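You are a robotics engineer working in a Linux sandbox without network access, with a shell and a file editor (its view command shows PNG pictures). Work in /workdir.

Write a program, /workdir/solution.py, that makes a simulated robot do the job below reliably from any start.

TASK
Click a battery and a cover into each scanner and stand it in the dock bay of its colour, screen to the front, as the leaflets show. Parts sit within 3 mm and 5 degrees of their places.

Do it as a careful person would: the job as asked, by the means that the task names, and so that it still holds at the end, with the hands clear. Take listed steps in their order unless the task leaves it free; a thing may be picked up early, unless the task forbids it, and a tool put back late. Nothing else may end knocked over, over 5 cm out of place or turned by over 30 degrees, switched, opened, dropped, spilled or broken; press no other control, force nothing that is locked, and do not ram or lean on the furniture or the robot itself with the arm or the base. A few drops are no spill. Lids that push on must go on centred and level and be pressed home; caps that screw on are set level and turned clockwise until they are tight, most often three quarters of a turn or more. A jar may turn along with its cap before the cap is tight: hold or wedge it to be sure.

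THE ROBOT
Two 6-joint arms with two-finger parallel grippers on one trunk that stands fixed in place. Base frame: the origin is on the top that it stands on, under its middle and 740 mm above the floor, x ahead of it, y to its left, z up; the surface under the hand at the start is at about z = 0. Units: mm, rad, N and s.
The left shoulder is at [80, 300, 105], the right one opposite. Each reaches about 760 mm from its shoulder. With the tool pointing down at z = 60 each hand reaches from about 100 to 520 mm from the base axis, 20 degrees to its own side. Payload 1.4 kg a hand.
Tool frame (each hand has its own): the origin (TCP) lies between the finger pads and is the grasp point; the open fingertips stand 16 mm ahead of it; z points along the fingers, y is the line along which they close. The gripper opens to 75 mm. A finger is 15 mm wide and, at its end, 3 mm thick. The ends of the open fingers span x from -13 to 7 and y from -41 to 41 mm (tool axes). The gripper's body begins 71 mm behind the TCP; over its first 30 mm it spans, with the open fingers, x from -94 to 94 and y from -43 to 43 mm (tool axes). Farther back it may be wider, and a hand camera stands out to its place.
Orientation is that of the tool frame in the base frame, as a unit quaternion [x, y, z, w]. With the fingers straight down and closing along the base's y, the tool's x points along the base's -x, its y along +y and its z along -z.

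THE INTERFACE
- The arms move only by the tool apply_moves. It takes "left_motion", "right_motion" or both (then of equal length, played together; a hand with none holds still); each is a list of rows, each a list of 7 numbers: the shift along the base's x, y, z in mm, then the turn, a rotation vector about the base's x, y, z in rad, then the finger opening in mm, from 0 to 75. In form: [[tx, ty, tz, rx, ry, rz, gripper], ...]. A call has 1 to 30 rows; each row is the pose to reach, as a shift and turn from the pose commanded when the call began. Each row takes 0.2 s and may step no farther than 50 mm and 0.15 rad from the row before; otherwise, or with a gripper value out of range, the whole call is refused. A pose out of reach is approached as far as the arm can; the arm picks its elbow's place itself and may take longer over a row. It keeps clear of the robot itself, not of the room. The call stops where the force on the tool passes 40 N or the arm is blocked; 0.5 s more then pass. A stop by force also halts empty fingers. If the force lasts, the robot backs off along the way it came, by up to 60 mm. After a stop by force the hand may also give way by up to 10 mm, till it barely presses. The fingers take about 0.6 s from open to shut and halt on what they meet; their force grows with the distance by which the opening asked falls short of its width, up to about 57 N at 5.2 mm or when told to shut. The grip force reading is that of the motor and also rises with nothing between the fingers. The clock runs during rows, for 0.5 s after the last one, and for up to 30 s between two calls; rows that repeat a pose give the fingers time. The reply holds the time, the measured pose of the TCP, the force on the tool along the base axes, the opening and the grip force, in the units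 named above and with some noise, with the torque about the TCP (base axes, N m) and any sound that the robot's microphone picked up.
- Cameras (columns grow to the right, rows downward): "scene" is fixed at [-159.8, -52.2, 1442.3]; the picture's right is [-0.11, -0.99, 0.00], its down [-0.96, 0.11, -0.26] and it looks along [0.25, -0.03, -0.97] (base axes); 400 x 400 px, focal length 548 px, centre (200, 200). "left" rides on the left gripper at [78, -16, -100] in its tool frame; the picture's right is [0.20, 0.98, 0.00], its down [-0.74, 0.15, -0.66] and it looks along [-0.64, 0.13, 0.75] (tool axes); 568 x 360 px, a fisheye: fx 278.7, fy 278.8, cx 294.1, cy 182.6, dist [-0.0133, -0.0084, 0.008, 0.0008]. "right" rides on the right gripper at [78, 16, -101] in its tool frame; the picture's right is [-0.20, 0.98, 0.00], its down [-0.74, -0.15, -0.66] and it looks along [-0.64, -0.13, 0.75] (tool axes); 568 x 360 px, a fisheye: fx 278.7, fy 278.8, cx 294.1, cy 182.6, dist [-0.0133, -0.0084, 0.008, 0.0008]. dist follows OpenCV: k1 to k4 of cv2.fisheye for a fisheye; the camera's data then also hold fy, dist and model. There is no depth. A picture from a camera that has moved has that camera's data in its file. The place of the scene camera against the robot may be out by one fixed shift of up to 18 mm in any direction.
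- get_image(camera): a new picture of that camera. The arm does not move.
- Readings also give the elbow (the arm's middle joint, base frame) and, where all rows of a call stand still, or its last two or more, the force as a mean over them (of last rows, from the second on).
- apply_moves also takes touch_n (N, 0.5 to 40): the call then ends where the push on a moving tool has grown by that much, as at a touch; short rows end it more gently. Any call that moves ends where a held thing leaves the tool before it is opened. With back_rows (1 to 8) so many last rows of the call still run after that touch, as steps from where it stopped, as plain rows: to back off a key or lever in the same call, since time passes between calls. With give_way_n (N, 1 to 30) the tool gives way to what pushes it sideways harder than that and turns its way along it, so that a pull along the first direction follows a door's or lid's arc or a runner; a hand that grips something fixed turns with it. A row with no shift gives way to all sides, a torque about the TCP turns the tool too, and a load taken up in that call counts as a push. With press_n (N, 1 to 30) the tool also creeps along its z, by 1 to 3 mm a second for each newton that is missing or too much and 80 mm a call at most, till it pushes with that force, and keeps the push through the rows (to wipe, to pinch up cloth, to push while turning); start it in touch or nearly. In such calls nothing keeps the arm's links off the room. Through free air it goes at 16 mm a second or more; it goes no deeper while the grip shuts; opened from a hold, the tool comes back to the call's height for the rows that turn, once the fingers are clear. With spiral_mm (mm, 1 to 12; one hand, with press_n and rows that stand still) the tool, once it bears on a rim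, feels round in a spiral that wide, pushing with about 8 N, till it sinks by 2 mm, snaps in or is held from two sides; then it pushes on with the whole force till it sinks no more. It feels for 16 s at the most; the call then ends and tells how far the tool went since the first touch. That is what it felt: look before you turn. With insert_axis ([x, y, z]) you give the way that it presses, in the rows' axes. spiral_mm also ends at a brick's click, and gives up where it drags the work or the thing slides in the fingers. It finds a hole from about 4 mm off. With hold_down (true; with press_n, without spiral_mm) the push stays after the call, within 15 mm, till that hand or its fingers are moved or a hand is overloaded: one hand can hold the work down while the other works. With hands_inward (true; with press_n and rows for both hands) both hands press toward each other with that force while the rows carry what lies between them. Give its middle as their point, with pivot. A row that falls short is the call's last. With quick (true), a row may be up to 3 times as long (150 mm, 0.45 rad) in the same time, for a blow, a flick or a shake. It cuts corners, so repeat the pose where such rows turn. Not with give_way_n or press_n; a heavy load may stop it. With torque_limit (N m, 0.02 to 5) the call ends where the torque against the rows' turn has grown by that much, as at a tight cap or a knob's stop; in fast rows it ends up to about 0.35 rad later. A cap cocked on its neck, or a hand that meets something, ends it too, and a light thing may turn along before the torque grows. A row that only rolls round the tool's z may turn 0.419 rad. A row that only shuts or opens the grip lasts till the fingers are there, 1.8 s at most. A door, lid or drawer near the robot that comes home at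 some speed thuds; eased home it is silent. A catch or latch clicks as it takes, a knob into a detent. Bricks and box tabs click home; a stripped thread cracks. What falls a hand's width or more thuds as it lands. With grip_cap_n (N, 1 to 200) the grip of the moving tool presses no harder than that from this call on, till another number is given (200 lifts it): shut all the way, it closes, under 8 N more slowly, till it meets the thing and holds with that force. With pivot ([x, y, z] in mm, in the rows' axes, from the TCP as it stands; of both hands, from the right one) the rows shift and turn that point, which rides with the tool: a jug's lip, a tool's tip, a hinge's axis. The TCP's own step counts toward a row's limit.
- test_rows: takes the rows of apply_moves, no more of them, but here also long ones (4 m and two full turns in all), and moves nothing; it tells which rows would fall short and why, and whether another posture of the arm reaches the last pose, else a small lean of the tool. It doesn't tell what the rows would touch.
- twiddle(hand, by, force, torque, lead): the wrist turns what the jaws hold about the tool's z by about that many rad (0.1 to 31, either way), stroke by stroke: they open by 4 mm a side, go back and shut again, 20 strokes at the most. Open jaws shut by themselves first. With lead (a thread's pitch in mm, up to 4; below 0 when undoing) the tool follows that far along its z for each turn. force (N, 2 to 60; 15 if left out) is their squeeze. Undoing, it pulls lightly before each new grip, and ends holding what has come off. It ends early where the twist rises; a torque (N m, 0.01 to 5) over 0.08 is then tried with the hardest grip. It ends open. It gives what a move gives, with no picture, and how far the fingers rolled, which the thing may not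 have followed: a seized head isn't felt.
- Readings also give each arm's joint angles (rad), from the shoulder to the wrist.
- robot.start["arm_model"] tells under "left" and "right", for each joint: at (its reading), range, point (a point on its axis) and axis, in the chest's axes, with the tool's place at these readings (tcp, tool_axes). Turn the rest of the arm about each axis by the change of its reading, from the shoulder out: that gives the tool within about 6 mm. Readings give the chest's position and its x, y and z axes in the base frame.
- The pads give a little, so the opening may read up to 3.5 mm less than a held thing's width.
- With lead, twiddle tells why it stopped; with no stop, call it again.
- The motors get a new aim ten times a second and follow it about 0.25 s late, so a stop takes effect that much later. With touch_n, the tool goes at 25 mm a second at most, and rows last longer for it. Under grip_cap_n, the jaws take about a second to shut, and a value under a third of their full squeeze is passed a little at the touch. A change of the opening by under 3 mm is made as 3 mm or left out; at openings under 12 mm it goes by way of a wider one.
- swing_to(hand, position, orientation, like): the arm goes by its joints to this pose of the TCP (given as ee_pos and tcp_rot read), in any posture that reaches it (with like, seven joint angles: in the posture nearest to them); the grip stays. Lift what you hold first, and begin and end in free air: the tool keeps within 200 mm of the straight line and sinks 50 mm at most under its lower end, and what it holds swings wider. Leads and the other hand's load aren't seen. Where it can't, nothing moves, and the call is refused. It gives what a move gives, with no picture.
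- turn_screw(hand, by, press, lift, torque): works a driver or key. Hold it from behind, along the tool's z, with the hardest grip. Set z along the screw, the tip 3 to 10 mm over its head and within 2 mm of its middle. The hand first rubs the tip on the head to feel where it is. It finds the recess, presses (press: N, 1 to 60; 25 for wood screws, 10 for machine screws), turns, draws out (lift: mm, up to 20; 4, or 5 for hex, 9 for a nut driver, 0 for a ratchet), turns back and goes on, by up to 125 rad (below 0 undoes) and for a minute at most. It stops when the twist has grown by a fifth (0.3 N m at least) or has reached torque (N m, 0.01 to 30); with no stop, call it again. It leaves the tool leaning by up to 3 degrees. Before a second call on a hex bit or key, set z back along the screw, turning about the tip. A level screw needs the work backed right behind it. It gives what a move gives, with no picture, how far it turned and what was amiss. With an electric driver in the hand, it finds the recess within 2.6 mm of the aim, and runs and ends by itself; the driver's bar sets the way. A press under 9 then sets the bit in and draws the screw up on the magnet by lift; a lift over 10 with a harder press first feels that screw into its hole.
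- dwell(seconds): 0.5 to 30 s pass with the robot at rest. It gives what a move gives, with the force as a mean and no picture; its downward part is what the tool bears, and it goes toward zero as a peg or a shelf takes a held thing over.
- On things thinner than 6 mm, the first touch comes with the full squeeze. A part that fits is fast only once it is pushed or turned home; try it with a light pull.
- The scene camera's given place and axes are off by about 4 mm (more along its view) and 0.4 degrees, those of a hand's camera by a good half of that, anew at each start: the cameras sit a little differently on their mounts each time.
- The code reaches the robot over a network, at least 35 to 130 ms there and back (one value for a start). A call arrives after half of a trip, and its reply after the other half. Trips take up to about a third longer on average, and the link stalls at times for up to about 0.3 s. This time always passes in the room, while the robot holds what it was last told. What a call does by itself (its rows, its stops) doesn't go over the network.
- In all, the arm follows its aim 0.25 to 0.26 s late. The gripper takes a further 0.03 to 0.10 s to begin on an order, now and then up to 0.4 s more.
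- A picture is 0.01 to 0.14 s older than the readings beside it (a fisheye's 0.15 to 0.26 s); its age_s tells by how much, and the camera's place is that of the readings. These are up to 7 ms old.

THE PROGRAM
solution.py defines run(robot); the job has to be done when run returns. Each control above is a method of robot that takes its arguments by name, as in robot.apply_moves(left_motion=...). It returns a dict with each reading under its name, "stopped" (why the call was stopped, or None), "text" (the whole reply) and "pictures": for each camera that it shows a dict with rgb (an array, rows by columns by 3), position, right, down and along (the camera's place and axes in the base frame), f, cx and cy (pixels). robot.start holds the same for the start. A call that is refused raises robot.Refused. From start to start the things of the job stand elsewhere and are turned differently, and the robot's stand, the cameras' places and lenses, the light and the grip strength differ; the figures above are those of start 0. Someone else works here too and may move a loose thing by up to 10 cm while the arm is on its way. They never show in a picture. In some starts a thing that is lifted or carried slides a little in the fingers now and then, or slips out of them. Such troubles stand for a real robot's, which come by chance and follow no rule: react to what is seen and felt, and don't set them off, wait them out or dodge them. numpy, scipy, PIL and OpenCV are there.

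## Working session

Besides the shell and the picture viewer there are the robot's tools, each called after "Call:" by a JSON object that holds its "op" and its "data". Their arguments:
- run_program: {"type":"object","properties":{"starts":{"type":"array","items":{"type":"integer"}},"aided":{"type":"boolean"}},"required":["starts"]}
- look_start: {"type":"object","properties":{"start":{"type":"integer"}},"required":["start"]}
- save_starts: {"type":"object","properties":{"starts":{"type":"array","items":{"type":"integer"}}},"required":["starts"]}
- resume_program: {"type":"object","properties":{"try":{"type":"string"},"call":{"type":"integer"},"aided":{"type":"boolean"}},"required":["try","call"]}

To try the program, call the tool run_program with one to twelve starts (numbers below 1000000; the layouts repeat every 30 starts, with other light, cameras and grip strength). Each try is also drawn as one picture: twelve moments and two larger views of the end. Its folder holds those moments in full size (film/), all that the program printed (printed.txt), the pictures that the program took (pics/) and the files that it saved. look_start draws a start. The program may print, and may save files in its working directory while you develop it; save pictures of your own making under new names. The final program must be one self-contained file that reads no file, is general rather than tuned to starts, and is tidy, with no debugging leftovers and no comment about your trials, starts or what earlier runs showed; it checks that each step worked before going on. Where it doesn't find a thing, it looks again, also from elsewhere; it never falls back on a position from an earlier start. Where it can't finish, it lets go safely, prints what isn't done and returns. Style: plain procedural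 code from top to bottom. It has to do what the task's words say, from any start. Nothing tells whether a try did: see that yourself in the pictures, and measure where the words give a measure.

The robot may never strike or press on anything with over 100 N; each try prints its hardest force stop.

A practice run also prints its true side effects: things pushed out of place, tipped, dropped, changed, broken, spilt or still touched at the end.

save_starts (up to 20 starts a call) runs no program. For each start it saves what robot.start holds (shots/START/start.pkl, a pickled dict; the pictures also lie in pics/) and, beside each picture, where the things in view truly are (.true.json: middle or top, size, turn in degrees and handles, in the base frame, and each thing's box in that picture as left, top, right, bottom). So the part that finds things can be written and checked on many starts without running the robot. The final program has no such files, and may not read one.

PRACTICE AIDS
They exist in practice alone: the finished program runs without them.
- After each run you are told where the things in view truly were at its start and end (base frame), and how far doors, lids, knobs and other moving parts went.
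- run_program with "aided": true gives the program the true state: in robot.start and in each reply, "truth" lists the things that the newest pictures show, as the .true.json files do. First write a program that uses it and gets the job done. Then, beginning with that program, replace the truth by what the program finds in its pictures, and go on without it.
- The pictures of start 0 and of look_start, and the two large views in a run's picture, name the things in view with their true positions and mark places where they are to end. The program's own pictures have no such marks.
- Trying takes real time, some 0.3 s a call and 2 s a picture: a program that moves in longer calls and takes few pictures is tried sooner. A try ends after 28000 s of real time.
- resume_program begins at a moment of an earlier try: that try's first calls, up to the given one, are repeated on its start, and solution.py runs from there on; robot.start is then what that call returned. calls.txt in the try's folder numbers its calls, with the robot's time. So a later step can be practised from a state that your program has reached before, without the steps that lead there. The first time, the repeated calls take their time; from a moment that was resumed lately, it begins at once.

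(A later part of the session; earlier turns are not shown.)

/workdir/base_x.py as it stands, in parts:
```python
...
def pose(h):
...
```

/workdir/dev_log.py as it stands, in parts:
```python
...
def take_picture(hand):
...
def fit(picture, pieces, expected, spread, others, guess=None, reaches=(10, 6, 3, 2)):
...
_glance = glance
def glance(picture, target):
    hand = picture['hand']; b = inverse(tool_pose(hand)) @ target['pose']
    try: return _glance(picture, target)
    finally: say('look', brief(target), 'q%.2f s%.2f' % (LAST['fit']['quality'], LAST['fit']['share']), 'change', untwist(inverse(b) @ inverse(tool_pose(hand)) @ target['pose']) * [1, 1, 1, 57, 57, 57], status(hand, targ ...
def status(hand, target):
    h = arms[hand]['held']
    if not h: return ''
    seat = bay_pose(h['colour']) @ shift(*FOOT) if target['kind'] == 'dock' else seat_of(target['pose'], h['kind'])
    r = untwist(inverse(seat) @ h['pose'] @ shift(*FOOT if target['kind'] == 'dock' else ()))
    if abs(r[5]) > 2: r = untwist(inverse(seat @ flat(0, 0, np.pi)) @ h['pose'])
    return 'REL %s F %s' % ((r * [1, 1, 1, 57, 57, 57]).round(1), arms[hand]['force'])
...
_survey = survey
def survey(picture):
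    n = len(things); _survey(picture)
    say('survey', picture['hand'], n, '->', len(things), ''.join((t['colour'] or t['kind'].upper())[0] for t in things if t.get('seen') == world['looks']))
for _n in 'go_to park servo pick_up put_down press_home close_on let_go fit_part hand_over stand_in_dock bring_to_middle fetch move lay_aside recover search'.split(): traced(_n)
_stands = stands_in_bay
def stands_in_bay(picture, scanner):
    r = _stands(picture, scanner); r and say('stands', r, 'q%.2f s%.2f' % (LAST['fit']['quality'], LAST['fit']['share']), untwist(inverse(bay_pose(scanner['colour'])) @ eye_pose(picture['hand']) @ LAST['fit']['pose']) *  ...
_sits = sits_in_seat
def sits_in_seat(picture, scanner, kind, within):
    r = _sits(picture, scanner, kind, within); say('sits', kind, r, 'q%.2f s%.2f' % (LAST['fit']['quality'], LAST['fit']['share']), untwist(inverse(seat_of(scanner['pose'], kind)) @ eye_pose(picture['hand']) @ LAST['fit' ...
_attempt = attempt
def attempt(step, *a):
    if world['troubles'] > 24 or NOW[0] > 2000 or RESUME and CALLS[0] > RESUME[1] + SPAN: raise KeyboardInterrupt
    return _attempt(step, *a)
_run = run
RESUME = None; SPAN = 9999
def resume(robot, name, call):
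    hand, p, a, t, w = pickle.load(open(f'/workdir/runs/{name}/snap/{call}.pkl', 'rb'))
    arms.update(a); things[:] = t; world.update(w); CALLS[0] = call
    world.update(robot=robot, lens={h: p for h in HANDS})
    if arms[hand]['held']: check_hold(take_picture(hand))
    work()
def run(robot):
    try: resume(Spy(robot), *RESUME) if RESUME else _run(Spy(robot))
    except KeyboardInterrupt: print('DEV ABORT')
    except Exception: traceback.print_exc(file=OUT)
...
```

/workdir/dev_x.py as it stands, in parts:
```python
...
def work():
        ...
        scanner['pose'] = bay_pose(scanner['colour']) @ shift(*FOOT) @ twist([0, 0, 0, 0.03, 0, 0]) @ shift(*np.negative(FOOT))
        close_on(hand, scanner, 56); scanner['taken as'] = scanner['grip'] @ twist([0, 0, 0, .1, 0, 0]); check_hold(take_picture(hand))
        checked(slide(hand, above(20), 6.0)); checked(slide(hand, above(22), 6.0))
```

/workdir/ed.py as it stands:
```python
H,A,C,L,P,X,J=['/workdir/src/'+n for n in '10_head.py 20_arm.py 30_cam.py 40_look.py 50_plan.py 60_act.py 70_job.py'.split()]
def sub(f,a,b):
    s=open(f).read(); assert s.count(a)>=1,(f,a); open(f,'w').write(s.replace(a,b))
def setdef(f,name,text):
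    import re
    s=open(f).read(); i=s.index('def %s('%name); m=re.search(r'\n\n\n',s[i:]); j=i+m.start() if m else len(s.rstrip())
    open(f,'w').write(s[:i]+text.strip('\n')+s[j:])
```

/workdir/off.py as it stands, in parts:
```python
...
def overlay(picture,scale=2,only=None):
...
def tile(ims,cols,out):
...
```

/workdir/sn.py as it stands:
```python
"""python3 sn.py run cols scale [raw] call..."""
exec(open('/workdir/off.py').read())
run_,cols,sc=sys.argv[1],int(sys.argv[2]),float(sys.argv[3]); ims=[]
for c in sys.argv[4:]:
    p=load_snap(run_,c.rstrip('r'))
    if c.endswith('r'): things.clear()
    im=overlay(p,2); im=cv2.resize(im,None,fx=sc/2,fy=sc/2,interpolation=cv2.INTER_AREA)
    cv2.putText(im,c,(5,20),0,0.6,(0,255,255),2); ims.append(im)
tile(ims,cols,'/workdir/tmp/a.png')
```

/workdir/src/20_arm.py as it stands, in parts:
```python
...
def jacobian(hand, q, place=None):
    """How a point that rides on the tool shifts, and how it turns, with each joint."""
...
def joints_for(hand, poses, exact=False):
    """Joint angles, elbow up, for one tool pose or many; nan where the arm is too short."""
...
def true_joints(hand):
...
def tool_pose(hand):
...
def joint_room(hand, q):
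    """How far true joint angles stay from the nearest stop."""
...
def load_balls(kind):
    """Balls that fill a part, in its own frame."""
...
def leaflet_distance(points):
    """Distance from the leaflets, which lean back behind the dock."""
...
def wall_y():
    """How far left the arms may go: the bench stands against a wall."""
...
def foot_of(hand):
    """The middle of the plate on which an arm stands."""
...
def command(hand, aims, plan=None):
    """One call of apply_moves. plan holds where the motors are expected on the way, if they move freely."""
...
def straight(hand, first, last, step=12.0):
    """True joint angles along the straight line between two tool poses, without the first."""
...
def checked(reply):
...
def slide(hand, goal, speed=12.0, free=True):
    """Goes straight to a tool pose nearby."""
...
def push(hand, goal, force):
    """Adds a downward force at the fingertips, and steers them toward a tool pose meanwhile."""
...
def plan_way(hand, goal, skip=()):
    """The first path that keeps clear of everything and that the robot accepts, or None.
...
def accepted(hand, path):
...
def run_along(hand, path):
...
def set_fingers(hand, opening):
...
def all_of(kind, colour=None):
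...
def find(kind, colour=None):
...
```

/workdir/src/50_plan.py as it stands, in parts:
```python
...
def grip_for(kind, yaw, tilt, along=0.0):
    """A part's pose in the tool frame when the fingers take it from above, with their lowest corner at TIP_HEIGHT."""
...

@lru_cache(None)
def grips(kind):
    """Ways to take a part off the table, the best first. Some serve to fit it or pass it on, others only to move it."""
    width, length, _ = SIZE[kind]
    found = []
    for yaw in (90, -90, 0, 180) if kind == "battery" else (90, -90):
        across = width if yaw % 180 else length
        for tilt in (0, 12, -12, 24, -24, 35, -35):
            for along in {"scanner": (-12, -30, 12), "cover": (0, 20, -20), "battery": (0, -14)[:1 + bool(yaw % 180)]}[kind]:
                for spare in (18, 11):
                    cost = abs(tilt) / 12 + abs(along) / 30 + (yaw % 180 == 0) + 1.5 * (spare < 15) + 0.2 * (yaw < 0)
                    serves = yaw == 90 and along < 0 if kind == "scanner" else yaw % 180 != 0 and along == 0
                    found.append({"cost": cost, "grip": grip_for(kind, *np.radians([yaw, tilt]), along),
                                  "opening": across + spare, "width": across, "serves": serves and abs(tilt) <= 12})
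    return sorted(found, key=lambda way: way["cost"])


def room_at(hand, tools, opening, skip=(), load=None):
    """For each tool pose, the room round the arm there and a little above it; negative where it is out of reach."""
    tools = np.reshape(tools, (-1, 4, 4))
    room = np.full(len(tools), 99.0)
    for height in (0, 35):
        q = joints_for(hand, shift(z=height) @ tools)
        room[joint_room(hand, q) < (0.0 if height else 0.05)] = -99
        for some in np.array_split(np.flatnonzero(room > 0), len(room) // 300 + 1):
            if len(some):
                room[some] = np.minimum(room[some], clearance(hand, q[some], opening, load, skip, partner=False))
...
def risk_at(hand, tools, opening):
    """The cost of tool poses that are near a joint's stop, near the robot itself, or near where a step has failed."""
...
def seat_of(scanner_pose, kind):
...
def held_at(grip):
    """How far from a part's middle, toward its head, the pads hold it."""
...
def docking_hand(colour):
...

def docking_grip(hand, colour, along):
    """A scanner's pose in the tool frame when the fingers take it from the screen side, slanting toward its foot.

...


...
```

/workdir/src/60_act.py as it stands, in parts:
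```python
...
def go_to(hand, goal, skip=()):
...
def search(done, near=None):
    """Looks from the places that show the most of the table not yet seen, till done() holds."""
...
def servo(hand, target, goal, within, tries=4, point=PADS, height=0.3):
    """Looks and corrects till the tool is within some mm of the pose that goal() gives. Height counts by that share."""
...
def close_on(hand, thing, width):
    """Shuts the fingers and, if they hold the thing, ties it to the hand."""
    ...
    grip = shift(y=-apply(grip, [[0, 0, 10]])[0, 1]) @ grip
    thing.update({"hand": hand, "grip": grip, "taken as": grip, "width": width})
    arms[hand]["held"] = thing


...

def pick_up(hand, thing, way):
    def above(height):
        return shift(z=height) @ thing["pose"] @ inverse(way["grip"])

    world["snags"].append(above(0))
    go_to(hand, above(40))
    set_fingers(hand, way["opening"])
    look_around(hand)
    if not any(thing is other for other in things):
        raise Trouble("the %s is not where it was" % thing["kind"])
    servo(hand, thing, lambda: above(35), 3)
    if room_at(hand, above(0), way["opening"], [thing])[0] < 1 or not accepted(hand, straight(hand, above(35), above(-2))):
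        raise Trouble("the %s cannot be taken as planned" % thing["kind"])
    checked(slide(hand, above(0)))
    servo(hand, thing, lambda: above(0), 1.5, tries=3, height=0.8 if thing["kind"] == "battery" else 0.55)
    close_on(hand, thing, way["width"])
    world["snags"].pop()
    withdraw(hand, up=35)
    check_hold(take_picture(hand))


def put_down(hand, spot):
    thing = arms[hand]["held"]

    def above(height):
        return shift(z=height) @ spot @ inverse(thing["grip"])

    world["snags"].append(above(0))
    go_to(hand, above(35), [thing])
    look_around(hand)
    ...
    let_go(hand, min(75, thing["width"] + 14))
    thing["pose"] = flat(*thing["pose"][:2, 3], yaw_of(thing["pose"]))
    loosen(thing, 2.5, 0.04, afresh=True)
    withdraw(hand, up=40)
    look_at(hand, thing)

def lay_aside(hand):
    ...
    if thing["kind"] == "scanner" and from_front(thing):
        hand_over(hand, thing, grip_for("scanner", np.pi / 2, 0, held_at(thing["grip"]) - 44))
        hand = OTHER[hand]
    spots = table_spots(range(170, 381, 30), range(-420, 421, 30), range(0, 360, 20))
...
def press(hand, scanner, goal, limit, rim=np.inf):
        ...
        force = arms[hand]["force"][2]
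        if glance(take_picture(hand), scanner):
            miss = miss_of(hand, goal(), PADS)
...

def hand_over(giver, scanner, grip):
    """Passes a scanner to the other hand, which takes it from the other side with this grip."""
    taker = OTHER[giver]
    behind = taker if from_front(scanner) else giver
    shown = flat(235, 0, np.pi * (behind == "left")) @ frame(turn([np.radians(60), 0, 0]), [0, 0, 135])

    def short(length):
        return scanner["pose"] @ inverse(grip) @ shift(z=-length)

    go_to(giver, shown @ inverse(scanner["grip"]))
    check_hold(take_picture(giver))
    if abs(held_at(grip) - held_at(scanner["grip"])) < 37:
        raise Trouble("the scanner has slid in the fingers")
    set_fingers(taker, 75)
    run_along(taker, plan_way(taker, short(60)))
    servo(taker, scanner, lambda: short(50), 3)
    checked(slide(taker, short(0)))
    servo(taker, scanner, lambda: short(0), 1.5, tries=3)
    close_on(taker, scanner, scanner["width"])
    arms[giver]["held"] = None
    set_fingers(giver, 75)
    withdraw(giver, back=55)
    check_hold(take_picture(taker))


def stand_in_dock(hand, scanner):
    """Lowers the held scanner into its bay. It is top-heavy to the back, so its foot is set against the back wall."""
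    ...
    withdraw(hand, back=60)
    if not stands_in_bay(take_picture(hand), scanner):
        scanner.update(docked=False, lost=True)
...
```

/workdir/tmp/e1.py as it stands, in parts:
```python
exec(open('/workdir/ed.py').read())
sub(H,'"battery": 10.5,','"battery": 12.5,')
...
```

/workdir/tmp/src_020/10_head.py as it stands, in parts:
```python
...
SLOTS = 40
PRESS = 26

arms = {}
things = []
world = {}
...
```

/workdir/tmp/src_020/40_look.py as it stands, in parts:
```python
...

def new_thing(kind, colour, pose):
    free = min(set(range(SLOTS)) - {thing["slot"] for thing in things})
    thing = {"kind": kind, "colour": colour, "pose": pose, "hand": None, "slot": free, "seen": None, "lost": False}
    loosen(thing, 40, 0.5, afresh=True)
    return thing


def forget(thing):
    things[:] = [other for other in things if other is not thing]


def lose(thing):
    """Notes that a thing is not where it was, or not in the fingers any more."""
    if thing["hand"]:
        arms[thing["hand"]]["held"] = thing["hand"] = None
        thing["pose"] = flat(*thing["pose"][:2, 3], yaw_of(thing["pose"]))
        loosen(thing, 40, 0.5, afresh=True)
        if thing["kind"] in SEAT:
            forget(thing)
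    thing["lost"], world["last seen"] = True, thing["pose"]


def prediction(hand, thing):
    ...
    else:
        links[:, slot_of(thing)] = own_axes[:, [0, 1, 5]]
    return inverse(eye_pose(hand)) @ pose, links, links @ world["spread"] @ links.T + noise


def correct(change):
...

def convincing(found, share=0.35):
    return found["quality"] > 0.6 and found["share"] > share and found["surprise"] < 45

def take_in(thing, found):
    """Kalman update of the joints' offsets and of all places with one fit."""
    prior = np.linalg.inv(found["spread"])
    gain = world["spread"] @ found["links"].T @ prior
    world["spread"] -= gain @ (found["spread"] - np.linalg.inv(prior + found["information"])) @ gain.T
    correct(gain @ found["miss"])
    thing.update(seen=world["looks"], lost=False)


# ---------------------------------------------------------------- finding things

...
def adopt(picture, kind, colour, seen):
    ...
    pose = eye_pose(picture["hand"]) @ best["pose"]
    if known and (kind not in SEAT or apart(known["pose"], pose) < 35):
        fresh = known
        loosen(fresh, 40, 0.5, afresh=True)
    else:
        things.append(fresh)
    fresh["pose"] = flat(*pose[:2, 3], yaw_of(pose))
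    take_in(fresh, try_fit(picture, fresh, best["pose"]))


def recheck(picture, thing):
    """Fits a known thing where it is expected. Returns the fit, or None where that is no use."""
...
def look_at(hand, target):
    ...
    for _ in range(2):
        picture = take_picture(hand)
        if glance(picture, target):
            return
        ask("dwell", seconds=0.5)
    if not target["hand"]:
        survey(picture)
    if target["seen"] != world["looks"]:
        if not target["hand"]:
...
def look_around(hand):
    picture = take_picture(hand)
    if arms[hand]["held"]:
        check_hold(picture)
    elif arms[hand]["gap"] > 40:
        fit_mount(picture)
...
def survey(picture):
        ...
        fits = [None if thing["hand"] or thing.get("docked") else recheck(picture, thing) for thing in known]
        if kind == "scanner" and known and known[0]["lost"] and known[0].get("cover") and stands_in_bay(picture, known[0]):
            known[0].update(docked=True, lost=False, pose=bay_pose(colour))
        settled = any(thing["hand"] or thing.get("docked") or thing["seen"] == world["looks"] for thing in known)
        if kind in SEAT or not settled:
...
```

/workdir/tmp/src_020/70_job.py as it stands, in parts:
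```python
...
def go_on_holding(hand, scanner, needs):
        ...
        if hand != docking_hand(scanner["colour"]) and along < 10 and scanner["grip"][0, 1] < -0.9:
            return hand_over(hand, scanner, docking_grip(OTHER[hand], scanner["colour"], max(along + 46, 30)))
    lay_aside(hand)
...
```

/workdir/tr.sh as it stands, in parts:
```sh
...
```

```bash
cd /workdir && cat > /tmp/e2.py <<'E'
exec(open('/workdir/ed.py').read())
sub(H,'PRESS = 26\n','PRESS = 26\nWEIGHT = 2.3\n')
setdef(A,'blocks','''
def boxes(thing):
    """Middles and half sizes of the boxes that fill a thing, in its own frame."""
    if thing["kind"] == "dock":
        return [((0, 0, 6), (200, 35, 6)), ((0, 0, 20), (168, 18, 20))]
    if thing["kind"] == "scanner":
        back = [((0, 0, 16), (26, 36, 16))] if thing.get("battery") else []
        return [((0, 0, 9.5), (28, 75, 9.5)), ((0, 60, 14), (26, 15, 14))] + back
    half = np.divide(SIZE[thing["kind"]], 2)
    return [((0, 0, half[2]), half)]


def blocks(skip=()):
    """Pose of the middle and half size of the boxes that fill all that stands on the table."""
    found = [(shift(*foot_of(hand)), np.array([36, 100, 6])) for hand in HANDS]
    for thing in things:
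        if not thing["hand"] and not thing["lost"] and not any(thing is other for other in skip):
            found += [(thing["pose"] @ shift(*middle), np.array(half)) for middle, half in boxes(thing)]
    return found
''')
# ---- looking
setdef(L,'new_thing','''
def new_thing(kind, colour, pose):
    free = min(set(range(SLOTS)) - {thing["slot"] for thing in things})
    thing = {"kind": kind, "colour": colour, "pose": pose, "hand": None, "slot": free, "seen": None, "lost": False,
             "askew": False, "failures": 0}
    loosen(thing, 40, 0.5, afresh=True)
    return thing


def lay_flat(thing, pose, place=40, angle=0.5):
    """Notes that a thing lies flat on the table at about this pose."""
    thing.update(pose=flat(*pose[:2, 3], yaw_of(pose)), askew=False)
    loosen(thing, place, angle, afresh=True)
''')
setdef(L,'lose','''
def lose(thing):
    """Notes that a thing is not where it was, or not in the fingers any more."""
    if thing["hand"]:
        arms[thing["hand"]]["held"] = thing["hand"] = None
    lay_flat(thing, thing["pose"])
    if thing["kind"] in SEAT:
        forget(thing)
    thing["lost"], world["last seen"] = True, thing["pose"]
''')
sub(L,'''    else:
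        links[:, slot_of(thing)] = own_axes[:, [0, 1, 5]]
''','''    else:
        links[:, slot_of(thing)] = own_axes[:, [0, 1, 5]]
        noise = noise + thing["askew"] * np.diag(np.square([2, 2, 2, 0.04, 0.04, 0.04]))
''')
sub(L,'''def take_in(thing, found):
    """Kalman update of the joints' offsets and of all places with one fit."""
    prior = np.linalg.inv(found["spread"])
    gain = world["spread"] @ found["links"].T @ prior
    world["spread"] -= gain @ (found["spread"] - np.linalg.inv(prior + found["information"])) @ gain.T
    correct(gain @ found["miss"])
''','''def take_in(thing, found):
    """Kalman update of the joints' offsets and of all places with one fit. A thing that lies askew is taken as seen."""
    if thing["askew"] and not thing["hand"]:
        thing["pose"] = thing["pose"] @ twist(found["miss"])
    else:
        prior = np.linalg.inv(found["spread"])
        gain = world["spread"] @ found["links"].T @ prior
        world["spread"] -= gain @ (found["spread"] - np.linalg.inv(prior + found["information"])) @ gain.T
        correct(gain @ found["miss"])
''')
sub(L,'''    if known and (kind not in SEAT or apart(known["pose"], pose) < 35):
        fresh = known
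        loosen(fresh, 40, 0.5, afresh=True)
    else:
        things.append(fresh)
    fresh["pose"] = flat(*pose[:2, 3], yaw_of(pose))
''','''    if known and (kind not in SEAT or apart(known["pose"], pose) < 35):
        fresh = known
    else:
        things.append(fresh)
    lay_flat(fresh, pose)
''')
setdef(L,'stands_in_bay','''
def check_bay(picture, scanner):
    """Whether a picture shows a scanner at the bottom of its bay. If so, notes that, and whether it leans."""
    standing = dict(scanner, pose=bay_pose(scanner["colour"]), slot=find("dock")["slot"], askew=False)
    expected, _, spread = prediction(picture["hand"], standing)
    spread += np.diag(np.square([2, 2, 2, 0.05, 0.05, 0.05]))
    found = fit(picture, shape_of(scanner), expected, spread, surroundings(picture, standing, without=scanner))
    off = inverse(expected) @ found["pose"]
    if found["quality"] < 0.55 or found["share"] < 0.25 or np.abs(apply(off, [FOOT])[0] - FOOT).max() > 6:
        return False
    scanner.update(docked=True, lost=False, askew=False, pose=standing["pose"], lean=untwist(off)[3])
    return True
''')
sub(L,'''        if kind == "scanner" and known and known[0]["lost"] and known[0].get("cover") and stands_in_bay(picture, known[0]):
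            known[0].update(docked=True, lost=False, pose=bay_pose(colour))
''','''        if kind == "scanner" and known and known[0]["lost"] and known[0].get("cover"):
            check_bay(picture, known[0])
''')
setdef(L,'check_hold','''
def fit_hold(picture):
    """Fits the held part's pose in the fingers, as it was taken or slid since. False where it is not seen there."""
    arm = arms[picture["hand"]]
    thing, to_eye, best = arm["held"], inverse(arm["mount"]), (0.55, None, False)
    if not thing:
        return True
    tries = [(thing["taken as"], 0.8, 0.015, 0)] + [(thing["grip"], 4, 0.12, roll) for roll in (0, 0.15, -0.15, 0.3, -0.3)]
    for grip, slid, rolled, roll in tries:
        spread = grip_spread(grip, slid, rolled)
        guess = to_eye @ shift(z=10) @ twist([0, 0, 0, 0, roll, 0]) @ shift(z=-10) @ thing["grip"]
        found = fit(picture, shape_of(thing), to_eye @ grip, spread, surroundings(picture, thing), guess, (14, 8, 4, 2))
        miss, score = untwist(inverse(to_eye @ grip) @ found["pose"]), found["quality"] + 0.1 * (slid < 1)
        if score > best[0] and miss @ np.linalg.solve(spread, miss) < 30:
            best = score, arm["mount"] @ found["pose"], slid > 1
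        if best[0] > (0.85 if slid > 1 else 1):
            break
    _, grip, slid = best
    thing["unseen"] = thing["unseen"] + 1 if grip is None else 0
    if grip is not None:
        thing.update({"grip": grip, "pose": tool_pose(picture["hand"]) @ grip, "taken as": grip if slid else thing["taken as"]})
    return grip is not None


def check_hold(picture):
    if not fit_hold(picture):
        raise Trouble("the %s is not seen in the fingers" % arms[picture["hand"]]["held"]["kind"])
''')
setdef(L,'glance','''
def glance(picture, target):
    """Fits a target where it is expected. Returns whether it is there."""
    if target["kind"] != "dock" and not target["hand"]:
        loosen(target, 0.6, 0.006)
    found = try_fit(picture, target)
    if convincing(found, 0.08, 0.45 if target["kind"] == "dock" else 0.6):
        take_in(target, found)
    return target["seen"] == world["looks"]
''')
setdef(L,'convincing','''
def convincing(found, share=0.35, quality=0.6):
    return found["quality"] > quality and found["share"] > share and found["surprise"] < 45
''')
sub(L,'''        picture = take_picture(hand)
        if glance(picture, target):
''','''        picture = take_picture(hand)
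        check_hold(picture)
        if glance(picture, target):
''')
sub(L,'''        if not target["hand"]:
            lose(target)
''','''        if not target["hand"] and target["kind"] != "dock":
            lose(target)
''')
sub(X,'if glance(take_picture(hand), scanner):','picture = take_picture(hand)\n        if fit_hold(picture) and glance(picture, scanner):')
sub(X,'"taken as": grip, "width": width}','"taken as": grip, "width": width, "unseen": 0}')
sub(X,'''    thing["pose"] = flat(*thing["pose"][:2, 3], yaw_of(thing["pose"]))
    loosen(thing, 2.5, 0.04, afresh=True)
''','''    lay_flat(thing, thing["pose"], 2.5, 0.04)
''')
setdef(X,'stand_in_dock','''
def in_bay(scanner, height=0.0, back=0.0, lean=0.0):
    """A scanner's pose so high above its place in the dock and so far to the back, leaning back by an angle."""
    bent = shift(*FOOT) @ twist([0, 0, back, lean, 0, 0]) @ shift(*np.negative(FOOT))
    return shift(z=height) @ bay_pose(scanner["colour"]) @ bent


def stand_in_dock(hand, scanner):
    """Brings the held scanner's foot into the mouth of its bay, and stands it there."""
    dock, depth = find("dock"), BAY_TOP - BAY_FLOOR

    def above(height, back=0.0):
        return in_bay(scanner, height, back) @ inverse(scanner["grip"])

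    go_to(hand, above(depth + 18, -50))
    look_at(hand, dock)
    checked(slide(hand, above(depth + 9)))
    servo(hand, dock, lambda: above(depth + 6), 1.3, point=apply(scanner["grip"], [FOOT])[0])
    stand_upright(hand, scanner, (depth - 8, 8, -3))


def stand_upright(hand, scanner, heights):
    """Lowers a scanner in its bay. It tips back at the least jolt, so the joints shed its weight before the fingers open."""
    arm = arms[hand]
    for height in heights:
        checked(slide(hand, in_bay(scanner, height, back=1) @ inverse(scanner["grip"]), 6.0, free=False))
        look_at(hand, find("dock"))
        if scanner["pose"][2, 3] > in_bay(scanner, max(height, 0) + 6)[2, 3]:
            raise Trouble("the scanner does not go into its bay")
    for _ in range(2):
        if scanner["pose"][2, 3] > in_bay(scanner, 1.2)[2, 3]:
            push(hand, in_bay(scanner) @ inverse(scanner["grip"]), 2.0)
    eased = -jacobian(hand, true_joints(hand), scanner["pose"][:3, 3])[2] * WEIGHT / STIFFNESS
    command(hand, [arm["q"] + eased] * 3)
    arm["play"] = arm["play"] - eased
    if scanner["hand"]:
        let_go(hand, scanner["width"] + 11)
    withdraw(hand, back=60)
    if not check_bay(take_picture(hand), scanner):
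        lose(scanner)
        raise Trouble("the scanner is not seen standing in its bay")


def straighten(scanner):
    """Takes hold of a scanner that leans in its bay, and stands it again."""
    hand, dock = docking_hand(scanner["colour"]), find("dock")
    grip = docking_grip(hand, scanner["colour"], 30)

    def short(length):
        return in_bay(scanner, lean=scanner["lean"]) @ inverse(grip) @ shift(z=-length)

    scanner["straightened"] = scanner.get("straightened", 0) + 1
    go_to(hand, short(60))
    set_fingers(hand, 72)
    servo(hand, dock, lambda: short(45), 2.5)
    checked(slide(hand, short(0)))
    servo(hand, dock, lambda: short(0), 2, height=0.6)
    scanner.update(pose=in_bay(scanner, lean=scanner["lean"]))
    close_on(hand, scanner, SIZE["scanner"][0])
    scanner["docked"] = False
    check_hold(take_picture(hand))
    stand_upright(hand, scanner, (12, 4, -3))
''')
setdef(X,'hand_over','''
def hand_over(giver, scanner, grip):
    """Passes a scanner to the other hand, which takes it from the other side with this grip."""
    taker = OTHER[giver]
    behind, front = (taker, scanner["grip"]) if from_front(scanner) else (giver, grip)
    steeper = max(0.0, 0.7 - slant_of(front))
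    shown = frame(turn([np.radians(60) + steeper / 2, 0, 0]), [0, 0, 135 + 80 * steeper]) @ end_for_end(front)

    def short(length):
        return scanner["pose"] @ inverse(grip) @ shift(z=-length)

    go_to(giver, flat(235, 0, np.pi * (behind == "left")) @ shown @ inverse(scanner["grip"]))
    check_hold(take_picture(giver))
    if abs(held_at(grip) - held_at(scanner["grip"])) < 37:
        raise Trouble("the scanner has slid in the fingers")
    set_fingers(taker, 75)
    run_along(taker, plan_way(taker, short(60)))
    servo(taker, scanner, lambda: short(50), 3)
    checked(slide(taker, short(0)))
    servo(taker, scanner, lambda: short(0), 1.5, tries=3)
    close_on(taker, scanner, scanner["width"])
    arms[giver]["held"] = None
    set_fingers(giver, 75)
    withdraw(giver, back=55)
    check_hold(take_picture(taker))
''')
sub(X,'''        hand_over(hand, scanner''' if 0 else '''        hand_over(hand, thing, grip_for("scanner", np.pi / 2, 0, held_at(thing["grip"]) - 44))
''','''        about = end_for_end(thing["grip"])
        hand_over(hand, thing, grip_for("scanner", np.pi / 2, 0, held_at(thing["grip"] @ about) - 44) @ about)
''')
# ---- planning
sub(P,'''@lru_cache(None)
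def grips(kind):''','''def front_grip(slant, along):
    """A scanner's pose in the tool frame when the fingers take it from the screen side, slanting toward its foot."""
    return inverse(frame(turn([slant, 0, 0]) @ turn([0, 0, -np.pi / 2]), [0, along, 9]) @ shift(z=-8))


def end_for_end(grip):
    """The turn, a half one or none, after which a scanner in this grip has its foot on the camera's side."""
    return flat(0, 0, np.pi * (grip[0, 1] > 0))


def slant_of(grip):
    """How far the fingers slant along a scanner that they hold from the screen side."""
    return np.arctan2(-(grip @ end_for_end(grip))[2, 1], grip[2, 2])


@lru_cache(None)
def grips(kind):''')
setdef(P,'picks','''
@lru_cache(None)
def askew_grips(kind):
    """More ways to take a part, for one that does not lie flat or lies screen up."""
    found = [dict(way, cost=way["cost"] + 1, grip=way["grip"] @ shift(z=-4), serves=False) for way in grips(kind) if kind != "battery"]
    for slant, along, yaw, spare in product((35, 24, 12, 0, -12) if kind == "scanner" else (), (30, 18, 42), (0, np.pi), (18, 11)):
        cost = abs(slant - 24) / 24 + abs(along - 30) / 20 + 1.5 * (spare < 15) + yaw / 4
        found.append({"cost": cost, "grip": front_grip(np.radians(slant), along) @ flat(0, 0, yaw), "opening": 56 + spare,
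                      "width": 56, "serves": False})
    return grips(kind) + found


def picks(thing, hands=HANDS):
    """The hands and grips that can take a thing as it lies, with their cost, the best first."""
    found, known = [], askew_grips(thing["kind"]) if thing["askew"] else grips(thing["kind"])
    for hand, opening in product(hands if thing["failures"] < 4 else (), {way["opening"] for way in known}):
        ways = [way for way in known if way["opening"] == opening]
        tools = thing["pose"] @ inverse([way["grip"] for way in ways])
        room = room_at(hand, tools, opening, [thing])
        tips = apply(tools, list(product((6.1, -7.2), (-opening / 2, opening / 2), [17])))
        fine = np.flatnonzero((room > 2.5) & (tips[..., 2].min(1) > 1.5))
        if len(fine):
            costs = risk_at(hand, tools[fine], opening) + np.maximum(0, 8 - room[fine]) / 2
            found += [(ways[k]["cost"] + cost, hand, ways[k]) for k, cost in zip(fine, costs)]
    return sorted(found, key=lambda pick: pick[0])
''')
setdef(P,'docking_grip','''
def docks(hand, colour, grip, room=0.08):
    """Whether a hand reaches a scanner's bay with this grip on it."""
    tools = np.array([shift(z=height) @ bay_pose(colour) @ inverse(grip) for height in (0, 45)])
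    return grip[0, 1] < 0 and slant_of(grip) > 0.5 and joint_room(hand, joints_for(hand, tools)).min() > room


def docking_grip(hand, colour, along):
    """The more the fingers slant, the better the camera sees the scanner's foot, and the shorter is the reach."""
    choices = [front_grip(slant, along) for slant in np.radians([65, 60, 55, 50, 45, 40])]
    return next((grip for grip in choices if docks(hand, colour, grip, 0.17)), choices[-1])
''')
setdef(X,'pick_up','''
def pick_up(hand, thing, way):
    side = -np.sign(way["grip"][2, 2])
    over = SIZE[thing["kind"]][2] + 7 - TIP_HEIGHT[thing["kind"]]

    def above(height):
        return thing["pose"] @ shift(z=side * height) @ inverse(way["grip"])

    world["snags"].append(above(0))
    thing["failures"] += 1
    go_to(hand, above(42))
    set_fingers(hand, way["opening"])
    look_around(hand)
    if not any(thing is other for other in things):
        raise Trouble("the %s is not where it was" % thing["kind"])
    servo(hand, thing, lambda: above(38), 3)
    if room_at(hand, above(0), way["opening"], [thing])[0] < 1 or not accepted(hand, straight(hand, above(35), above(-2))):
        raise Trouble("the %s cannot be taken as planned" % thing["kind"])
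    if way["opening"] < way["width"] + 15 or thing["askew"]:
        checked(slide(hand, above(over + 3)))
        servo(hand, thing, lambda: above(over), 1.5, tries=3)
    checked(slide(hand, above(0)))
    servo(hand, thing, lambda: above(0), 1.5, tries=3, height=0.8 if thing["kind"] == "battery" else 0.55)
    close_on(hand, thing, way["width"])
    world["snags"].pop()
    thing.update(failures=0, askew=False)
    withdraw(hand, up=35)
    check_hold(take_picture(hand))
''')
E
python3 /tmp/e2.py; python3 sn.py 020_start46 3 0.9 244r 247r 252r 259r 265r 271r
```

```text
(no output)
```

View /workdir/tmp/a.png

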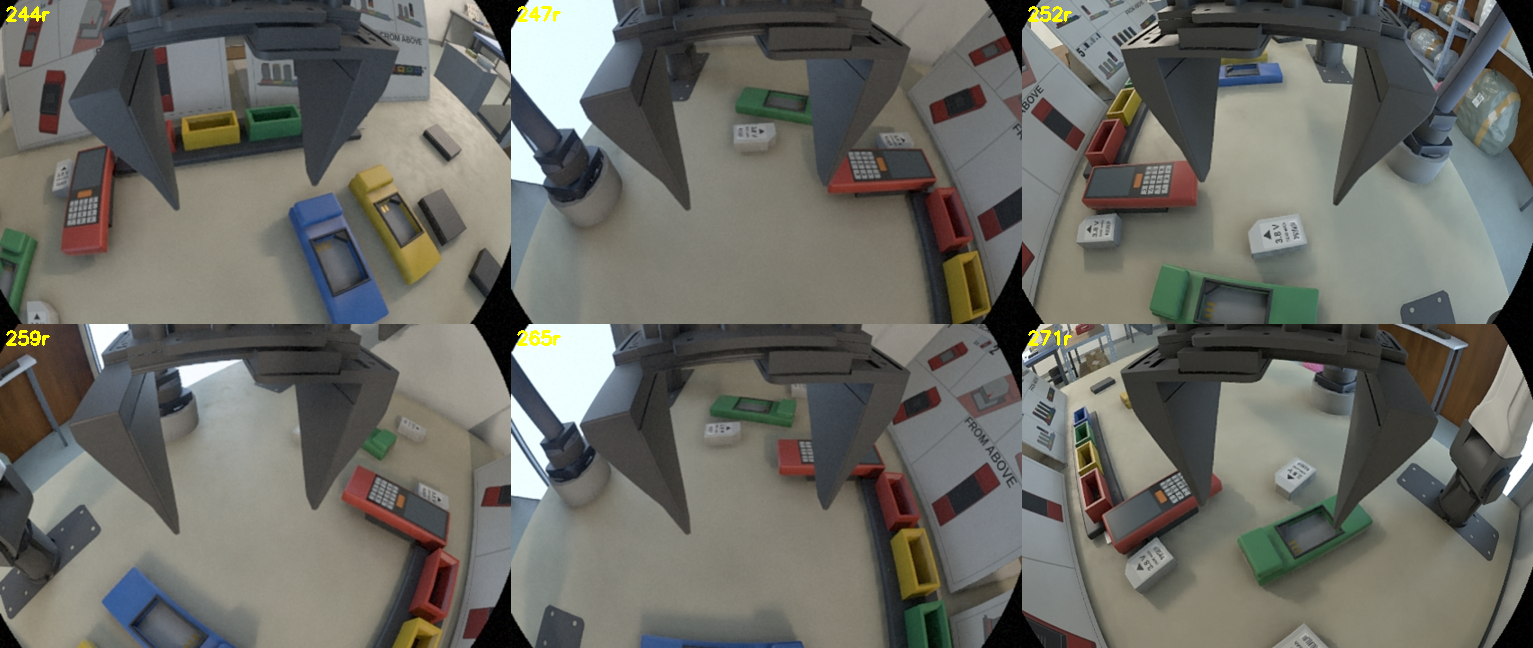

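```bash
cd /workdir && cat > /tmp/e3.py <<'E'
exec(open('/workdir/ed.py').read())
sub(L,'np.diag(np.square([2, 2, 2, 0.04, 0.04, 0.04]))','np.diag(np.square([4, 4, 4, 0.12, 0.12, 0.05]))')
sub(L,'''def recheck(picture, thing):''','''@lru_cache(None)
def skin(kind, colour, battery, cover):
    """Points all over a thing, from its middle; their outward directions; and whether each is coloured, black or grey."""
    half, pieces, rows = np.divide(SIZE[kind], 2), shape(kind, colour, battery, cover), []
    for axis, sign in product(range(3), (1, -1)):
        out = sign * np.eye(3)[axis]
        grid = [[0] if k == axis else np.linspace(2 - half[k], half[k] - 2, int(half[k] / 3.5) + 1) for k in range(3)]
        rays = np.array(list(product(*grid))) - 9000 * out
        runs = np.array([entry(piece, 9000 * out + [0, 0, half[2]], rays) for piece in pieces])
        for ray, run, piece in zip(rays, runs.min(0), runs.argmin(0)):
            if run < np.inf:
                rows.append(np.r_[9000 * out + run * ray, out, {colour: 0, "black": 1}.get(pieces[piece]["stuff"], 2)])
    rows = np.array(rows)
    return rows[:, :3], rows[:, 3:6], rows[:, 6].astype(int)


def news(picture, thing):
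    """Top views that are positive where a thing's colour, black or grey shows and nothing known accounts for it."""
    x, y, tone, known = top_view(picture, 15, 3.0)
    eye, cells = eye_pose(picture["hand"])[:3, 3], np.stack([x, y, 15 + 0 * x], -1)
    known &= (leaflet_distance(cells) > -40) & (y < wall_y()) & (np.hypot(x, y) > 60)
    layers = []
    for stuffs in ([thing["colour"] or "red"], ["black"], ["grey", "shade"]):
        hidden = np.zeros(x.shape, np.uint8)
        for other in things:
            back = inverse(other["pose"])
            for piece in shape_of(other) if other is not thing and not other["lost"] else ():
                if piece["stuff"] in stuffs or stuffs[0] == "grey" and piece["stuff"] == "black":
                    hidden[known] |= entry(piece, apply(back, [eye])[0], (cells[known] - eye) @ back[:3, :3].T) < np.inf
        like = likeness(tone, stuffs[0]) * (1 - likeness(tone + [0.25, 0, 0], "black") * (stuffs[0] == "grey"))
        hidden = cv2.dilate(hidden, np.ones((3, 3))) > 0
        layers.append(cv2.blur(np.where(hidden, np.minimum(like - 0.5, 0), like - 0.5) * known, (2, 2)))
    return cells, np.array(layers)


def rough_poses(picture, thing):
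    """Poses at any slant in which a thing best covers what is new in a picture, by random search."""
    cells, layers = news(picture, thing)
    points, normals, stuff = skin(thing["kind"], thing["colour"], thing.get("battery"), thing.get("cover"))
    eye, chance, scanner = eye_pose(picture["hand"])[:3, 3], np.random.default_rng(0), thing["kind"] == "scanner"
    seeds = cells[cv2.blur(layers[list(SIZE).index(thing["kind"]) * 2 % 3], (5, 5)) > 0.3]
    seeds = seeds[np.linalg.norm(seeds[:, :2] - world["last seen"][:2, 3], axis=1) < (600 if scanner else 220)]
    if len(seeds) < 12:
        return []

    def rate(tries):
        rotation = Rotation.from_euler("ZXY", tries[:, 3:]).as_matrix()
        middle = np.c_[tries[:, :2], np.abs(tries[:, 2]) - (rotation[:, 2] @ points.T).min(1)]
        rays = points @ np.swapaxes(rotation, 1, 2) + (middle - eye)[:, None]
        area = np.maximum(0, -np.einsum("npi,npi->np", rays, normals @ np.swapaxes(rotation, 1, 2))) / -rays[..., 2] ** 3
        at = ((eye[:2] - cells[0, 0, :2] + rays[..., :2] * (15 - eye[2]) / rays[..., 2:]) / 3 + 0.5).astype(int)
        at = np.clip(at, 0, np.subtract(cells.shape[:2], 1))
        return (area * layers[stuff, at[..., 0], at[..., 1]]).sum(1), frame(rotation, middle) @ shift(z=-SIZE[thing["kind"]][2] / 2)

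    tries = chance.normal(0, [25 if scanner else 8] * 2 + [8, 9, 0.2, 0.2], (2500, 6))
    tries[:, :2] += chance.choice(seeds, 2500)[:, :2]
    tries[:, 5] += chance.choice([0, 0, 2, 2, 1, 3] if scanner else [0, 0, 0, 0, 1, 3], 2500) * np.pi / 2
    tries = tries[np.argsort(-rate(tries)[0])[:24]]
    for size in (1, 1, 0.7, 0.7, 0.5, 0.5, 0.3, 0.3, 0.2, 0.2):
        steps = chance.normal(0, size * np.array([7, 7, 5, 0.15, 0.15, 0.2]), (30, 24, 6)) * np.arange(30).clip(0, 1)[:, None, None]
        scores = rate((tries + steps).reshape(-1, 6))[0].reshape(30, 24)
        tries = tries + steps[scores.argmax(0), np.arange(24)]
    scores, poses = rate(tries)
    found = []
    for pose in poses[np.argsort(-scores)][:(scores > 0).sum()]:
        found += [pose] * all(distance(pose, other) > 8 for other in found)
    return found[:6]


def adopt_askew(picture, thing):
    """Looks for a thing that has fallen and lies on something, on its side or on its back."""
    kind, eye, fits = thing["kind"], eye_pose(picture["hand"]), []
    for pose, yaw in product(rough_poses(picture, thing), (0,) if thing["kind"] == "cover" else (0, np.pi)):
        guess, others = inverse(eye) @ pose @ flat(0, 0, yaw), surroundings(picture, dict(thing, pose=pose), without=thing)
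        fits.append(fit(picture, shape_of(thing), guess, np.diag(np.square([8, 8, 8, 0.2, 0.2, 0.2])), others, None, (12, 8, 5, 3, 2)))
    fits = sorted((found for found in fits if found["share"] > 0.6), key=lambda found: -found["quality"])
    if not fits or fits[0]["quality"] < (0.85 if kind == "cover" else 0.72):
        return
    pose, middle = eye @ fits[0]["pose"], shift(z=SIZE[kind][2] / 2)
    if any(found["quality"] > fits[0]["quality"] - 0.06 and found["pose"][:3, 1] @ fits[0]["pose"][:3, 1] < 0 for found in fits) and kind != "cover":
        return
    balls = load_balls(kind)
    if not -6 < (apply(pose, balls[:, :3])[:, 2] - balls[:, 3]).min() < 45:
        return
    for other in things:
        if other is not thing and other["kind"] == kind and apart(other["pose"] @ middle, pose @ middle) < 15:
            return
        if other["kind"] == "scanner" and kind in SEAT and distance(seat_of(other["pose"], kind) @ middle, pose @ middle) < 3:
            other[kind] = other.get(kind) or "loose"
            return
    if kind in SEAT:
        things.append(thing)
    loosen(thing, 1, 0.01, afresh=True)
    thing.update(pose=pose, askew=True, lost=False, seen=world["looks"])


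def recheck(picture, thing):''')
setdef(L,'survey','''
def survey(picture):
    """Checks all known things in a picture, and finds new or moved ones."""
    hand = picture["hand"]
    for kind, colour in [("scanner", colour) for colour in COLOURS] + [("dock", None), ("cover", None), ("battery", None)]:
        known = all_of(kind, colour)
        fits = [None if thing["hand"] or thing.get("docked") else recheck(picture, thing) for thing in known]
        if kind == "scanner" and known and known[0]["lost"] and known[0].get("cover"):
            check_bay(picture, known[0])
        settled = any(thing["hand"] or thing.get("docked") or thing["seen"] == world["looks"] for thing in known)
        if kind in SEAT or not settled:
            to_eye = inverse(eye_pose(hand))
            view = top_view(picture, {"scanner": 12, "dock": 30, "cover": 7, "battery": 12}[kind], 3.0)
            for x, y, yaw in candidates(view, kind, colour):
                adopt(picture, kind, colour, to_eye @ flat(x, y, yaw))
        for thing, found in zip(known, fits):
            gone = found and found["share"] > 0.8 and found["quality"] < 0.4 or not thing["askew"] and taken(thing["pose"])
            if kind in SEAT and gone and not thing["hand"] and thing["seen"] != world["looks"]:
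                lose(thing)
    for thing in [thing for thing in things if thing["lost"]]:
        adopt_askew(picture, thing)
    for kind in SEAT:
        if missing(kind) and world["last seen"] is not None:
            adopt_askew(picture, new_thing(kind, None, world["last seen"]))
''')
setdef(L,'missing','''
def missing(*kinds):
    """How many things of the job, or of some kinds, are not known or are not where they were."""
    there = [thing["kind"] for thing in things if not thing["lost"]] + [kind for thing in things for kind in SEAT if thing.get(kind)]
    return sum(max(0, (1 if kind == "dock" else len(COLOURS)) - there.count(kind)) for kind in kinds or (*SIZE, "dock"))
''')
sub(L,'''    if arms[hand]["held"]:
        check_hold(picture)
    elif arms[hand]["gap"] > 40:''','''    if arms[hand]["held"]:
        check_hold(picture)
    elif arms[hand]["gap"] > 40:''')
E
python3 /tmp/e3.py; cat >> off.py <<'E'
_ls=load_snap
def load_snap(run,call):
    p=_ls(run,call)
    for t in things: t.setdefault('askew',False); t.setdefault('failures',0); t.setdefault('unseen',0)
    return p
E
cat > tmp/a1.py <<'E'
"""askew test: run kind/colour calls..."""
exec(open('/workdir/off.py').read())
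run_,what=sys.argv[1:3]; ims=[]
_fit=fit; F=[]
def fit(*a,**k):
    f=_fit(*a,**k); F.append(f); return f
for c in sys.argv[3:]:
    p=load_snap(run_,c); F.clear(); t0=time.time()
    t=find('scanner',what) if what in COLOURS else new_thing(what,None,world['last seen'])
    if what in COLOURS: t['lost']=True
    adopt_askew(p,t)
    b=sorted(F,key=lambda f:-f['quality']*(f['share']>.6))[:3]
    print(c,t['askew'],'%.1fs'%(time.time()-t0),*['q%.2f s%.2f'%(f['quality'],f['share']) for f in b], *([(eye_pose(p['hand'])@b[0]['pose']@shift(z=SIZE[t['kind']][2]/2))[:3,3].round(),Rotation.from_matrix((eye_pose(p['hand'])@b[0]['pose'])[:3,:3]).as_euler('ZXY',True).round()] if b else []))
    things[:]=[t] if t['askew'] else []
    ims.append(cv2.resize(overlay(p,2),None,fx=.45,fy=.45,interpolation=cv2.INTER_AREA))
tile(ims[:9],3,'/workdir/tmp/a.png')
E
python3 tmp/a1.py 020_start46 red 244 247 252 259 262 265 271 274 277 280 285 288; python3 tmp/a1.py 020_start50 green 479 482 485 488 494 500 505 508 525
```

```text
244 True 2.8s q0.93 s0.93 q0.93 s0.92 q0.93 s0.93 [376.  44.  18.] [-87.   0. 180.]
247 True 2.8s q0.91 s0.87 q0.91 s0.87 q0.91 s0.87 [375.  44.  20.] [ -87.    0. -180.]
252 True 2.9s q0.88 s0.91 q0.88 s0.92 q0.61 s0.83 [375.  47.  20.] [ -88.    0. -178.]
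259 True 2.6s q0.84 s1.00 q0.84 s1.00 q0.84 s1.00 [376.  46.  17.] [-87.   1. 180.]
262 True 2.7s q0.97 s0.67 q0.96 s0.67 q0.76 s0.65 [377.  44.  18.] [ -87.    0. -180.]
265 False 2.6s q0.36 s0.39 q0.69 s0.34 q0.36 s0.37 [378.  32.  31.] [104.  13. 178.]
271 True 2.6s q0.95 s0.81 q0.94 s0.81 q0.94 s0.81 [377.  47.  19.] [ -86.    3. -179.]
274 False 2.4s q0.08 s0.36 q0.06 s0.40 q0.62 s0.22 [478.  23.  40.] [ 54.   5. 108.]
277 False 2.5s q0.81 s0.78 q0.79 s0.78 q0.78 s0.64 [374.  47.  18.] [ -88.    0. -179.]
280 False 0.2s
285 True 3.0s q0.92 s0.87 q0.92 s0.87 q0.53 s0.77 [377.  44.  18.] [-87.   1. 180.]
288 True 2.8s q0.92 s0.85 q0.92 s0.85 q0.92 s0.85 [375.  45.  19.] [-87.   0. 180.]
479 False 2.5s q1.00 s0.65 q0.99 s0.65 q0.99 s0.65 [252. -81.  21.] [154.   5.   4.]
482 True 2.8s q0.96 s0.91 q0.96 s0.91 q0.96 s0.91 [251. -81.  24.] [154.   5.   5.]
485 False 2.5s q0.91 s0.90 q0.91 s0.90 q0.90 s0.90 [251. -80.  23.] [-25. -11.  -4.]
488 True 3.1s q0.89 s0.91 q0.89 s0.91 q0.89 s0.91 [252. -82.  23.] [154.   5.   5.]
494 False 3.1s q0.83 s0.20 q0.86 s0.26 q0.81 s0.20 [251. -61.  35.] [-18.   5. -11.]
500 True 2.9s q0.94 s0.81 q0.94 s0.81 q0.94 s0.81 [251. -82.  22.] [154.   5.   5.]
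505 False 0.2s
508 True 2.9s q0.98 s1.00 q0.98 s0.99 q0.98 s0.99 [250. -82.  21.] [154.   6.   4.]
525 True 2.8s q0.97 s1.00 q0.97 s1.00 q0.96 s1.00 [252. -81.  25.] [154.   6.   7.]
```

```bash
cd /workdir && grep -m2 -A1 'slipped' runs/020_start50/out.txt | grep truth | tail -1 | cut -c1-200; grep -E 'TROUBLE|truth|survey|search' runs/020_start56/out.txt | awk '$1>370 && $1<402' | sed -E 's/ +/ /g' | cut -c1-190; python3 tmp/a1.py 020_start56 battery $(grep survey runs/020_start56/out.txt | awk '$1>370 && $1<402 {print $1}')
```

```text
 473  538  691    truth s(460,19,87 92/90) s(464,-69,87 90/94) s(252,-79,23 154/7) s(251,-181,14 -74/0) b(251,-78,28 154/7) c(476,-69,86 90/94) b(469,-69,87 90/94) c(251,-78,34 154/7) b(465,19,87 92/9
 389 423 572 survey right 8 -> 8 bCCTraceback (most recent call last):
  File "/workdir/tmp/a1.py", line 11, in <module>
    adopt_askew(p,t)
    ~~~~~~~~~~~^^^^^
  File "<string>", line 1107, in adopt_askew
  File "<string>", line 1076, in rough_poses
TypeError: 'NoneType' object is not subscriptable
```

```bash
cd /workdir && V='nudge|hold' W=140 ./tr.sh 020_start56 352 392 | sed -E 's/change \[[^]]*\]//' | tail -22; ls runs/020_start56/snap | sort -n | sed 's/.pkl//' | awk '$1>360 && $1<430' | tr '\n' ' '
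```

```text
353 look greenscanner[260 20] q1.00 s0.51  REL [ 0 -0.1 10.2 -0.8 -0.1 0 ] F [ 0.8 -2.7 -1.6]
357 look greenscanner[260 19] q0.99 s0.53  REL [ 0.5 0.3 12.5 -0.7 -0.5 -0.3] F [-2.2 0.5 -0.3]
364 look greenscanner[260 19] q0.99 s0.54  REL [ 0.8 0.2 11.6 -0.9 -0.4 -0.7] F [-0.2 0.3 -0.8]
371 look greenscanner[259 19] q0.99 s0.53  REL [ 0.1 1.2 12.5 -0.4 -0.3 0 ] F [-0.3 0.8 -0.4]
379 look greenscanner[259 19] q0.99 s0.50  REL [ 0.1 -0.2 6.6 -1.2 -1 -0 ] F [-1.9 -0.6 3.1]
381 look greenscanner[258 18] q0.98 s0.50  REL [ 0.1 -0.2 5.1 -1.2 -0.7 -0.1] F [ 0.1 -1.7 6.7]
382 SOUND heard: snap
383 let_go left 46
385 fetch cover greenscanner[258 18]
385 pick_up right cover[ 236 -384] way0.2
385 travel right [ 235 -384 60] [.]
389 survey right 8 -> 8 bCC
389 servo right cover[ 236 -384] fn 3
390 look cover[ 236 -384] q1.00 s1.00  
392 servo right cover[ 236 -384] fn 1.5
364 371 379 381 389 390 393 395 398 404 409 411 413 415 417 427 428 
```

```bash
cd /workdir && V='nudge|hold' W=170 ./tr.sh 020_start56 393 460 | sed -E 's/change \[[^]]*\]//' | grep -v -E 'servo|travel'| head -30; python3 sn.py 020_start56 3 0.9 381 404 427r 428r 445r 448r
```

```text
393 look cover[ 236 -384] q0.97 s1.00  
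395 look cover[ 236 -385] q0.98 s1.00  
395 close_on right cover[ 236 -385] 52
398 fit_part right cover[ 234 -385] greenscanner[258 18]
404 look greenscanner[258 18] q0.55 s0.55  REL [-1.4 -0.7 27.3 -0.8 0.5 0.4] F [ 0.7 -0.1 1.6]
404 TROUBLE the cover is not seen in the fingers
404 truth s(465,119,87 90/94) s(460,32,87 91/90) s(257,17,14 -90/0) s(266,-85,14 -97/0) b(470,119,87 90/94) c(255,-251,7 -91/0) b(257,17,20 -91/1) c(258,16,51 -90/1) b(42
404 recover
406 fit_part right cover[259 17] greenscanner[258 18]
409 look greenscanner[258 17] q1.00 s0.26  REL [-0.3 -2.4 28.4 -0.2 -0 -0.6] F [-2.5 -3.4 -1.1]
411 look greenscanner[257 18] q0.89 s0.31  REL [-0.1 -0.7 6.6 -0.3 -0.2 -0.1] F [-0.3 -0.2 1.1]
413 look greenscanner[258 18] q0.90 s0.32  REL [ 0.2 0.6 1.2 0.1 -0.4 0.1] F [1.3 1.2 5.6]
415 look greenscanner[258 18] q0.90 s0.32  REL [ 0.4 0.5 1 -0.1 -0.4 0.2] F [ 0.2 -0.7 8.4]
417 look greenscanner[258 18] q0.90 s0.33  REL [ 0.4 0.6 0.8 -0.2 -0.4 0.2] F [ 0.2 -0.8 11 ]
418 SOUND heard: snap
419 let_go right 62
421 pick_up left greenscanner[258 18] way0.4
427 survey left 7 -> 7 gb
428 look greenscanner[258 17] q0.80 s1.00  
430 look greenscanner[258 17] q0.86 s1.00  
433 look greenscanner[258 17] q0.89 s0.87  
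433 close_on left greenscanner[258 17] 56
436 hand_over left greenscanner[257 17] [25 -0 32]
439 STOP stopped in row 8 (left hand): the held thing left the tool
439 TROUBLE the move was stopped: the scanner slipped out of the fingers
439 truth s(465,119,87 90/94) s(460,32,87 91/90) s(246,13,14 -103/0) s(266,-85,14 -97/0) b(470,119,87 90/94) c(255,-251,7 -91/0) b(246,13,19 -104/0) c(246,13,25 -103/0) b
439 recover
441 search fn [252 4 0]
445 stands False q0.00 s0.00 [-0 -0 -0 -0 0 0] [456.58 -11.73]
445 survey left 7 -> 7 Db
```

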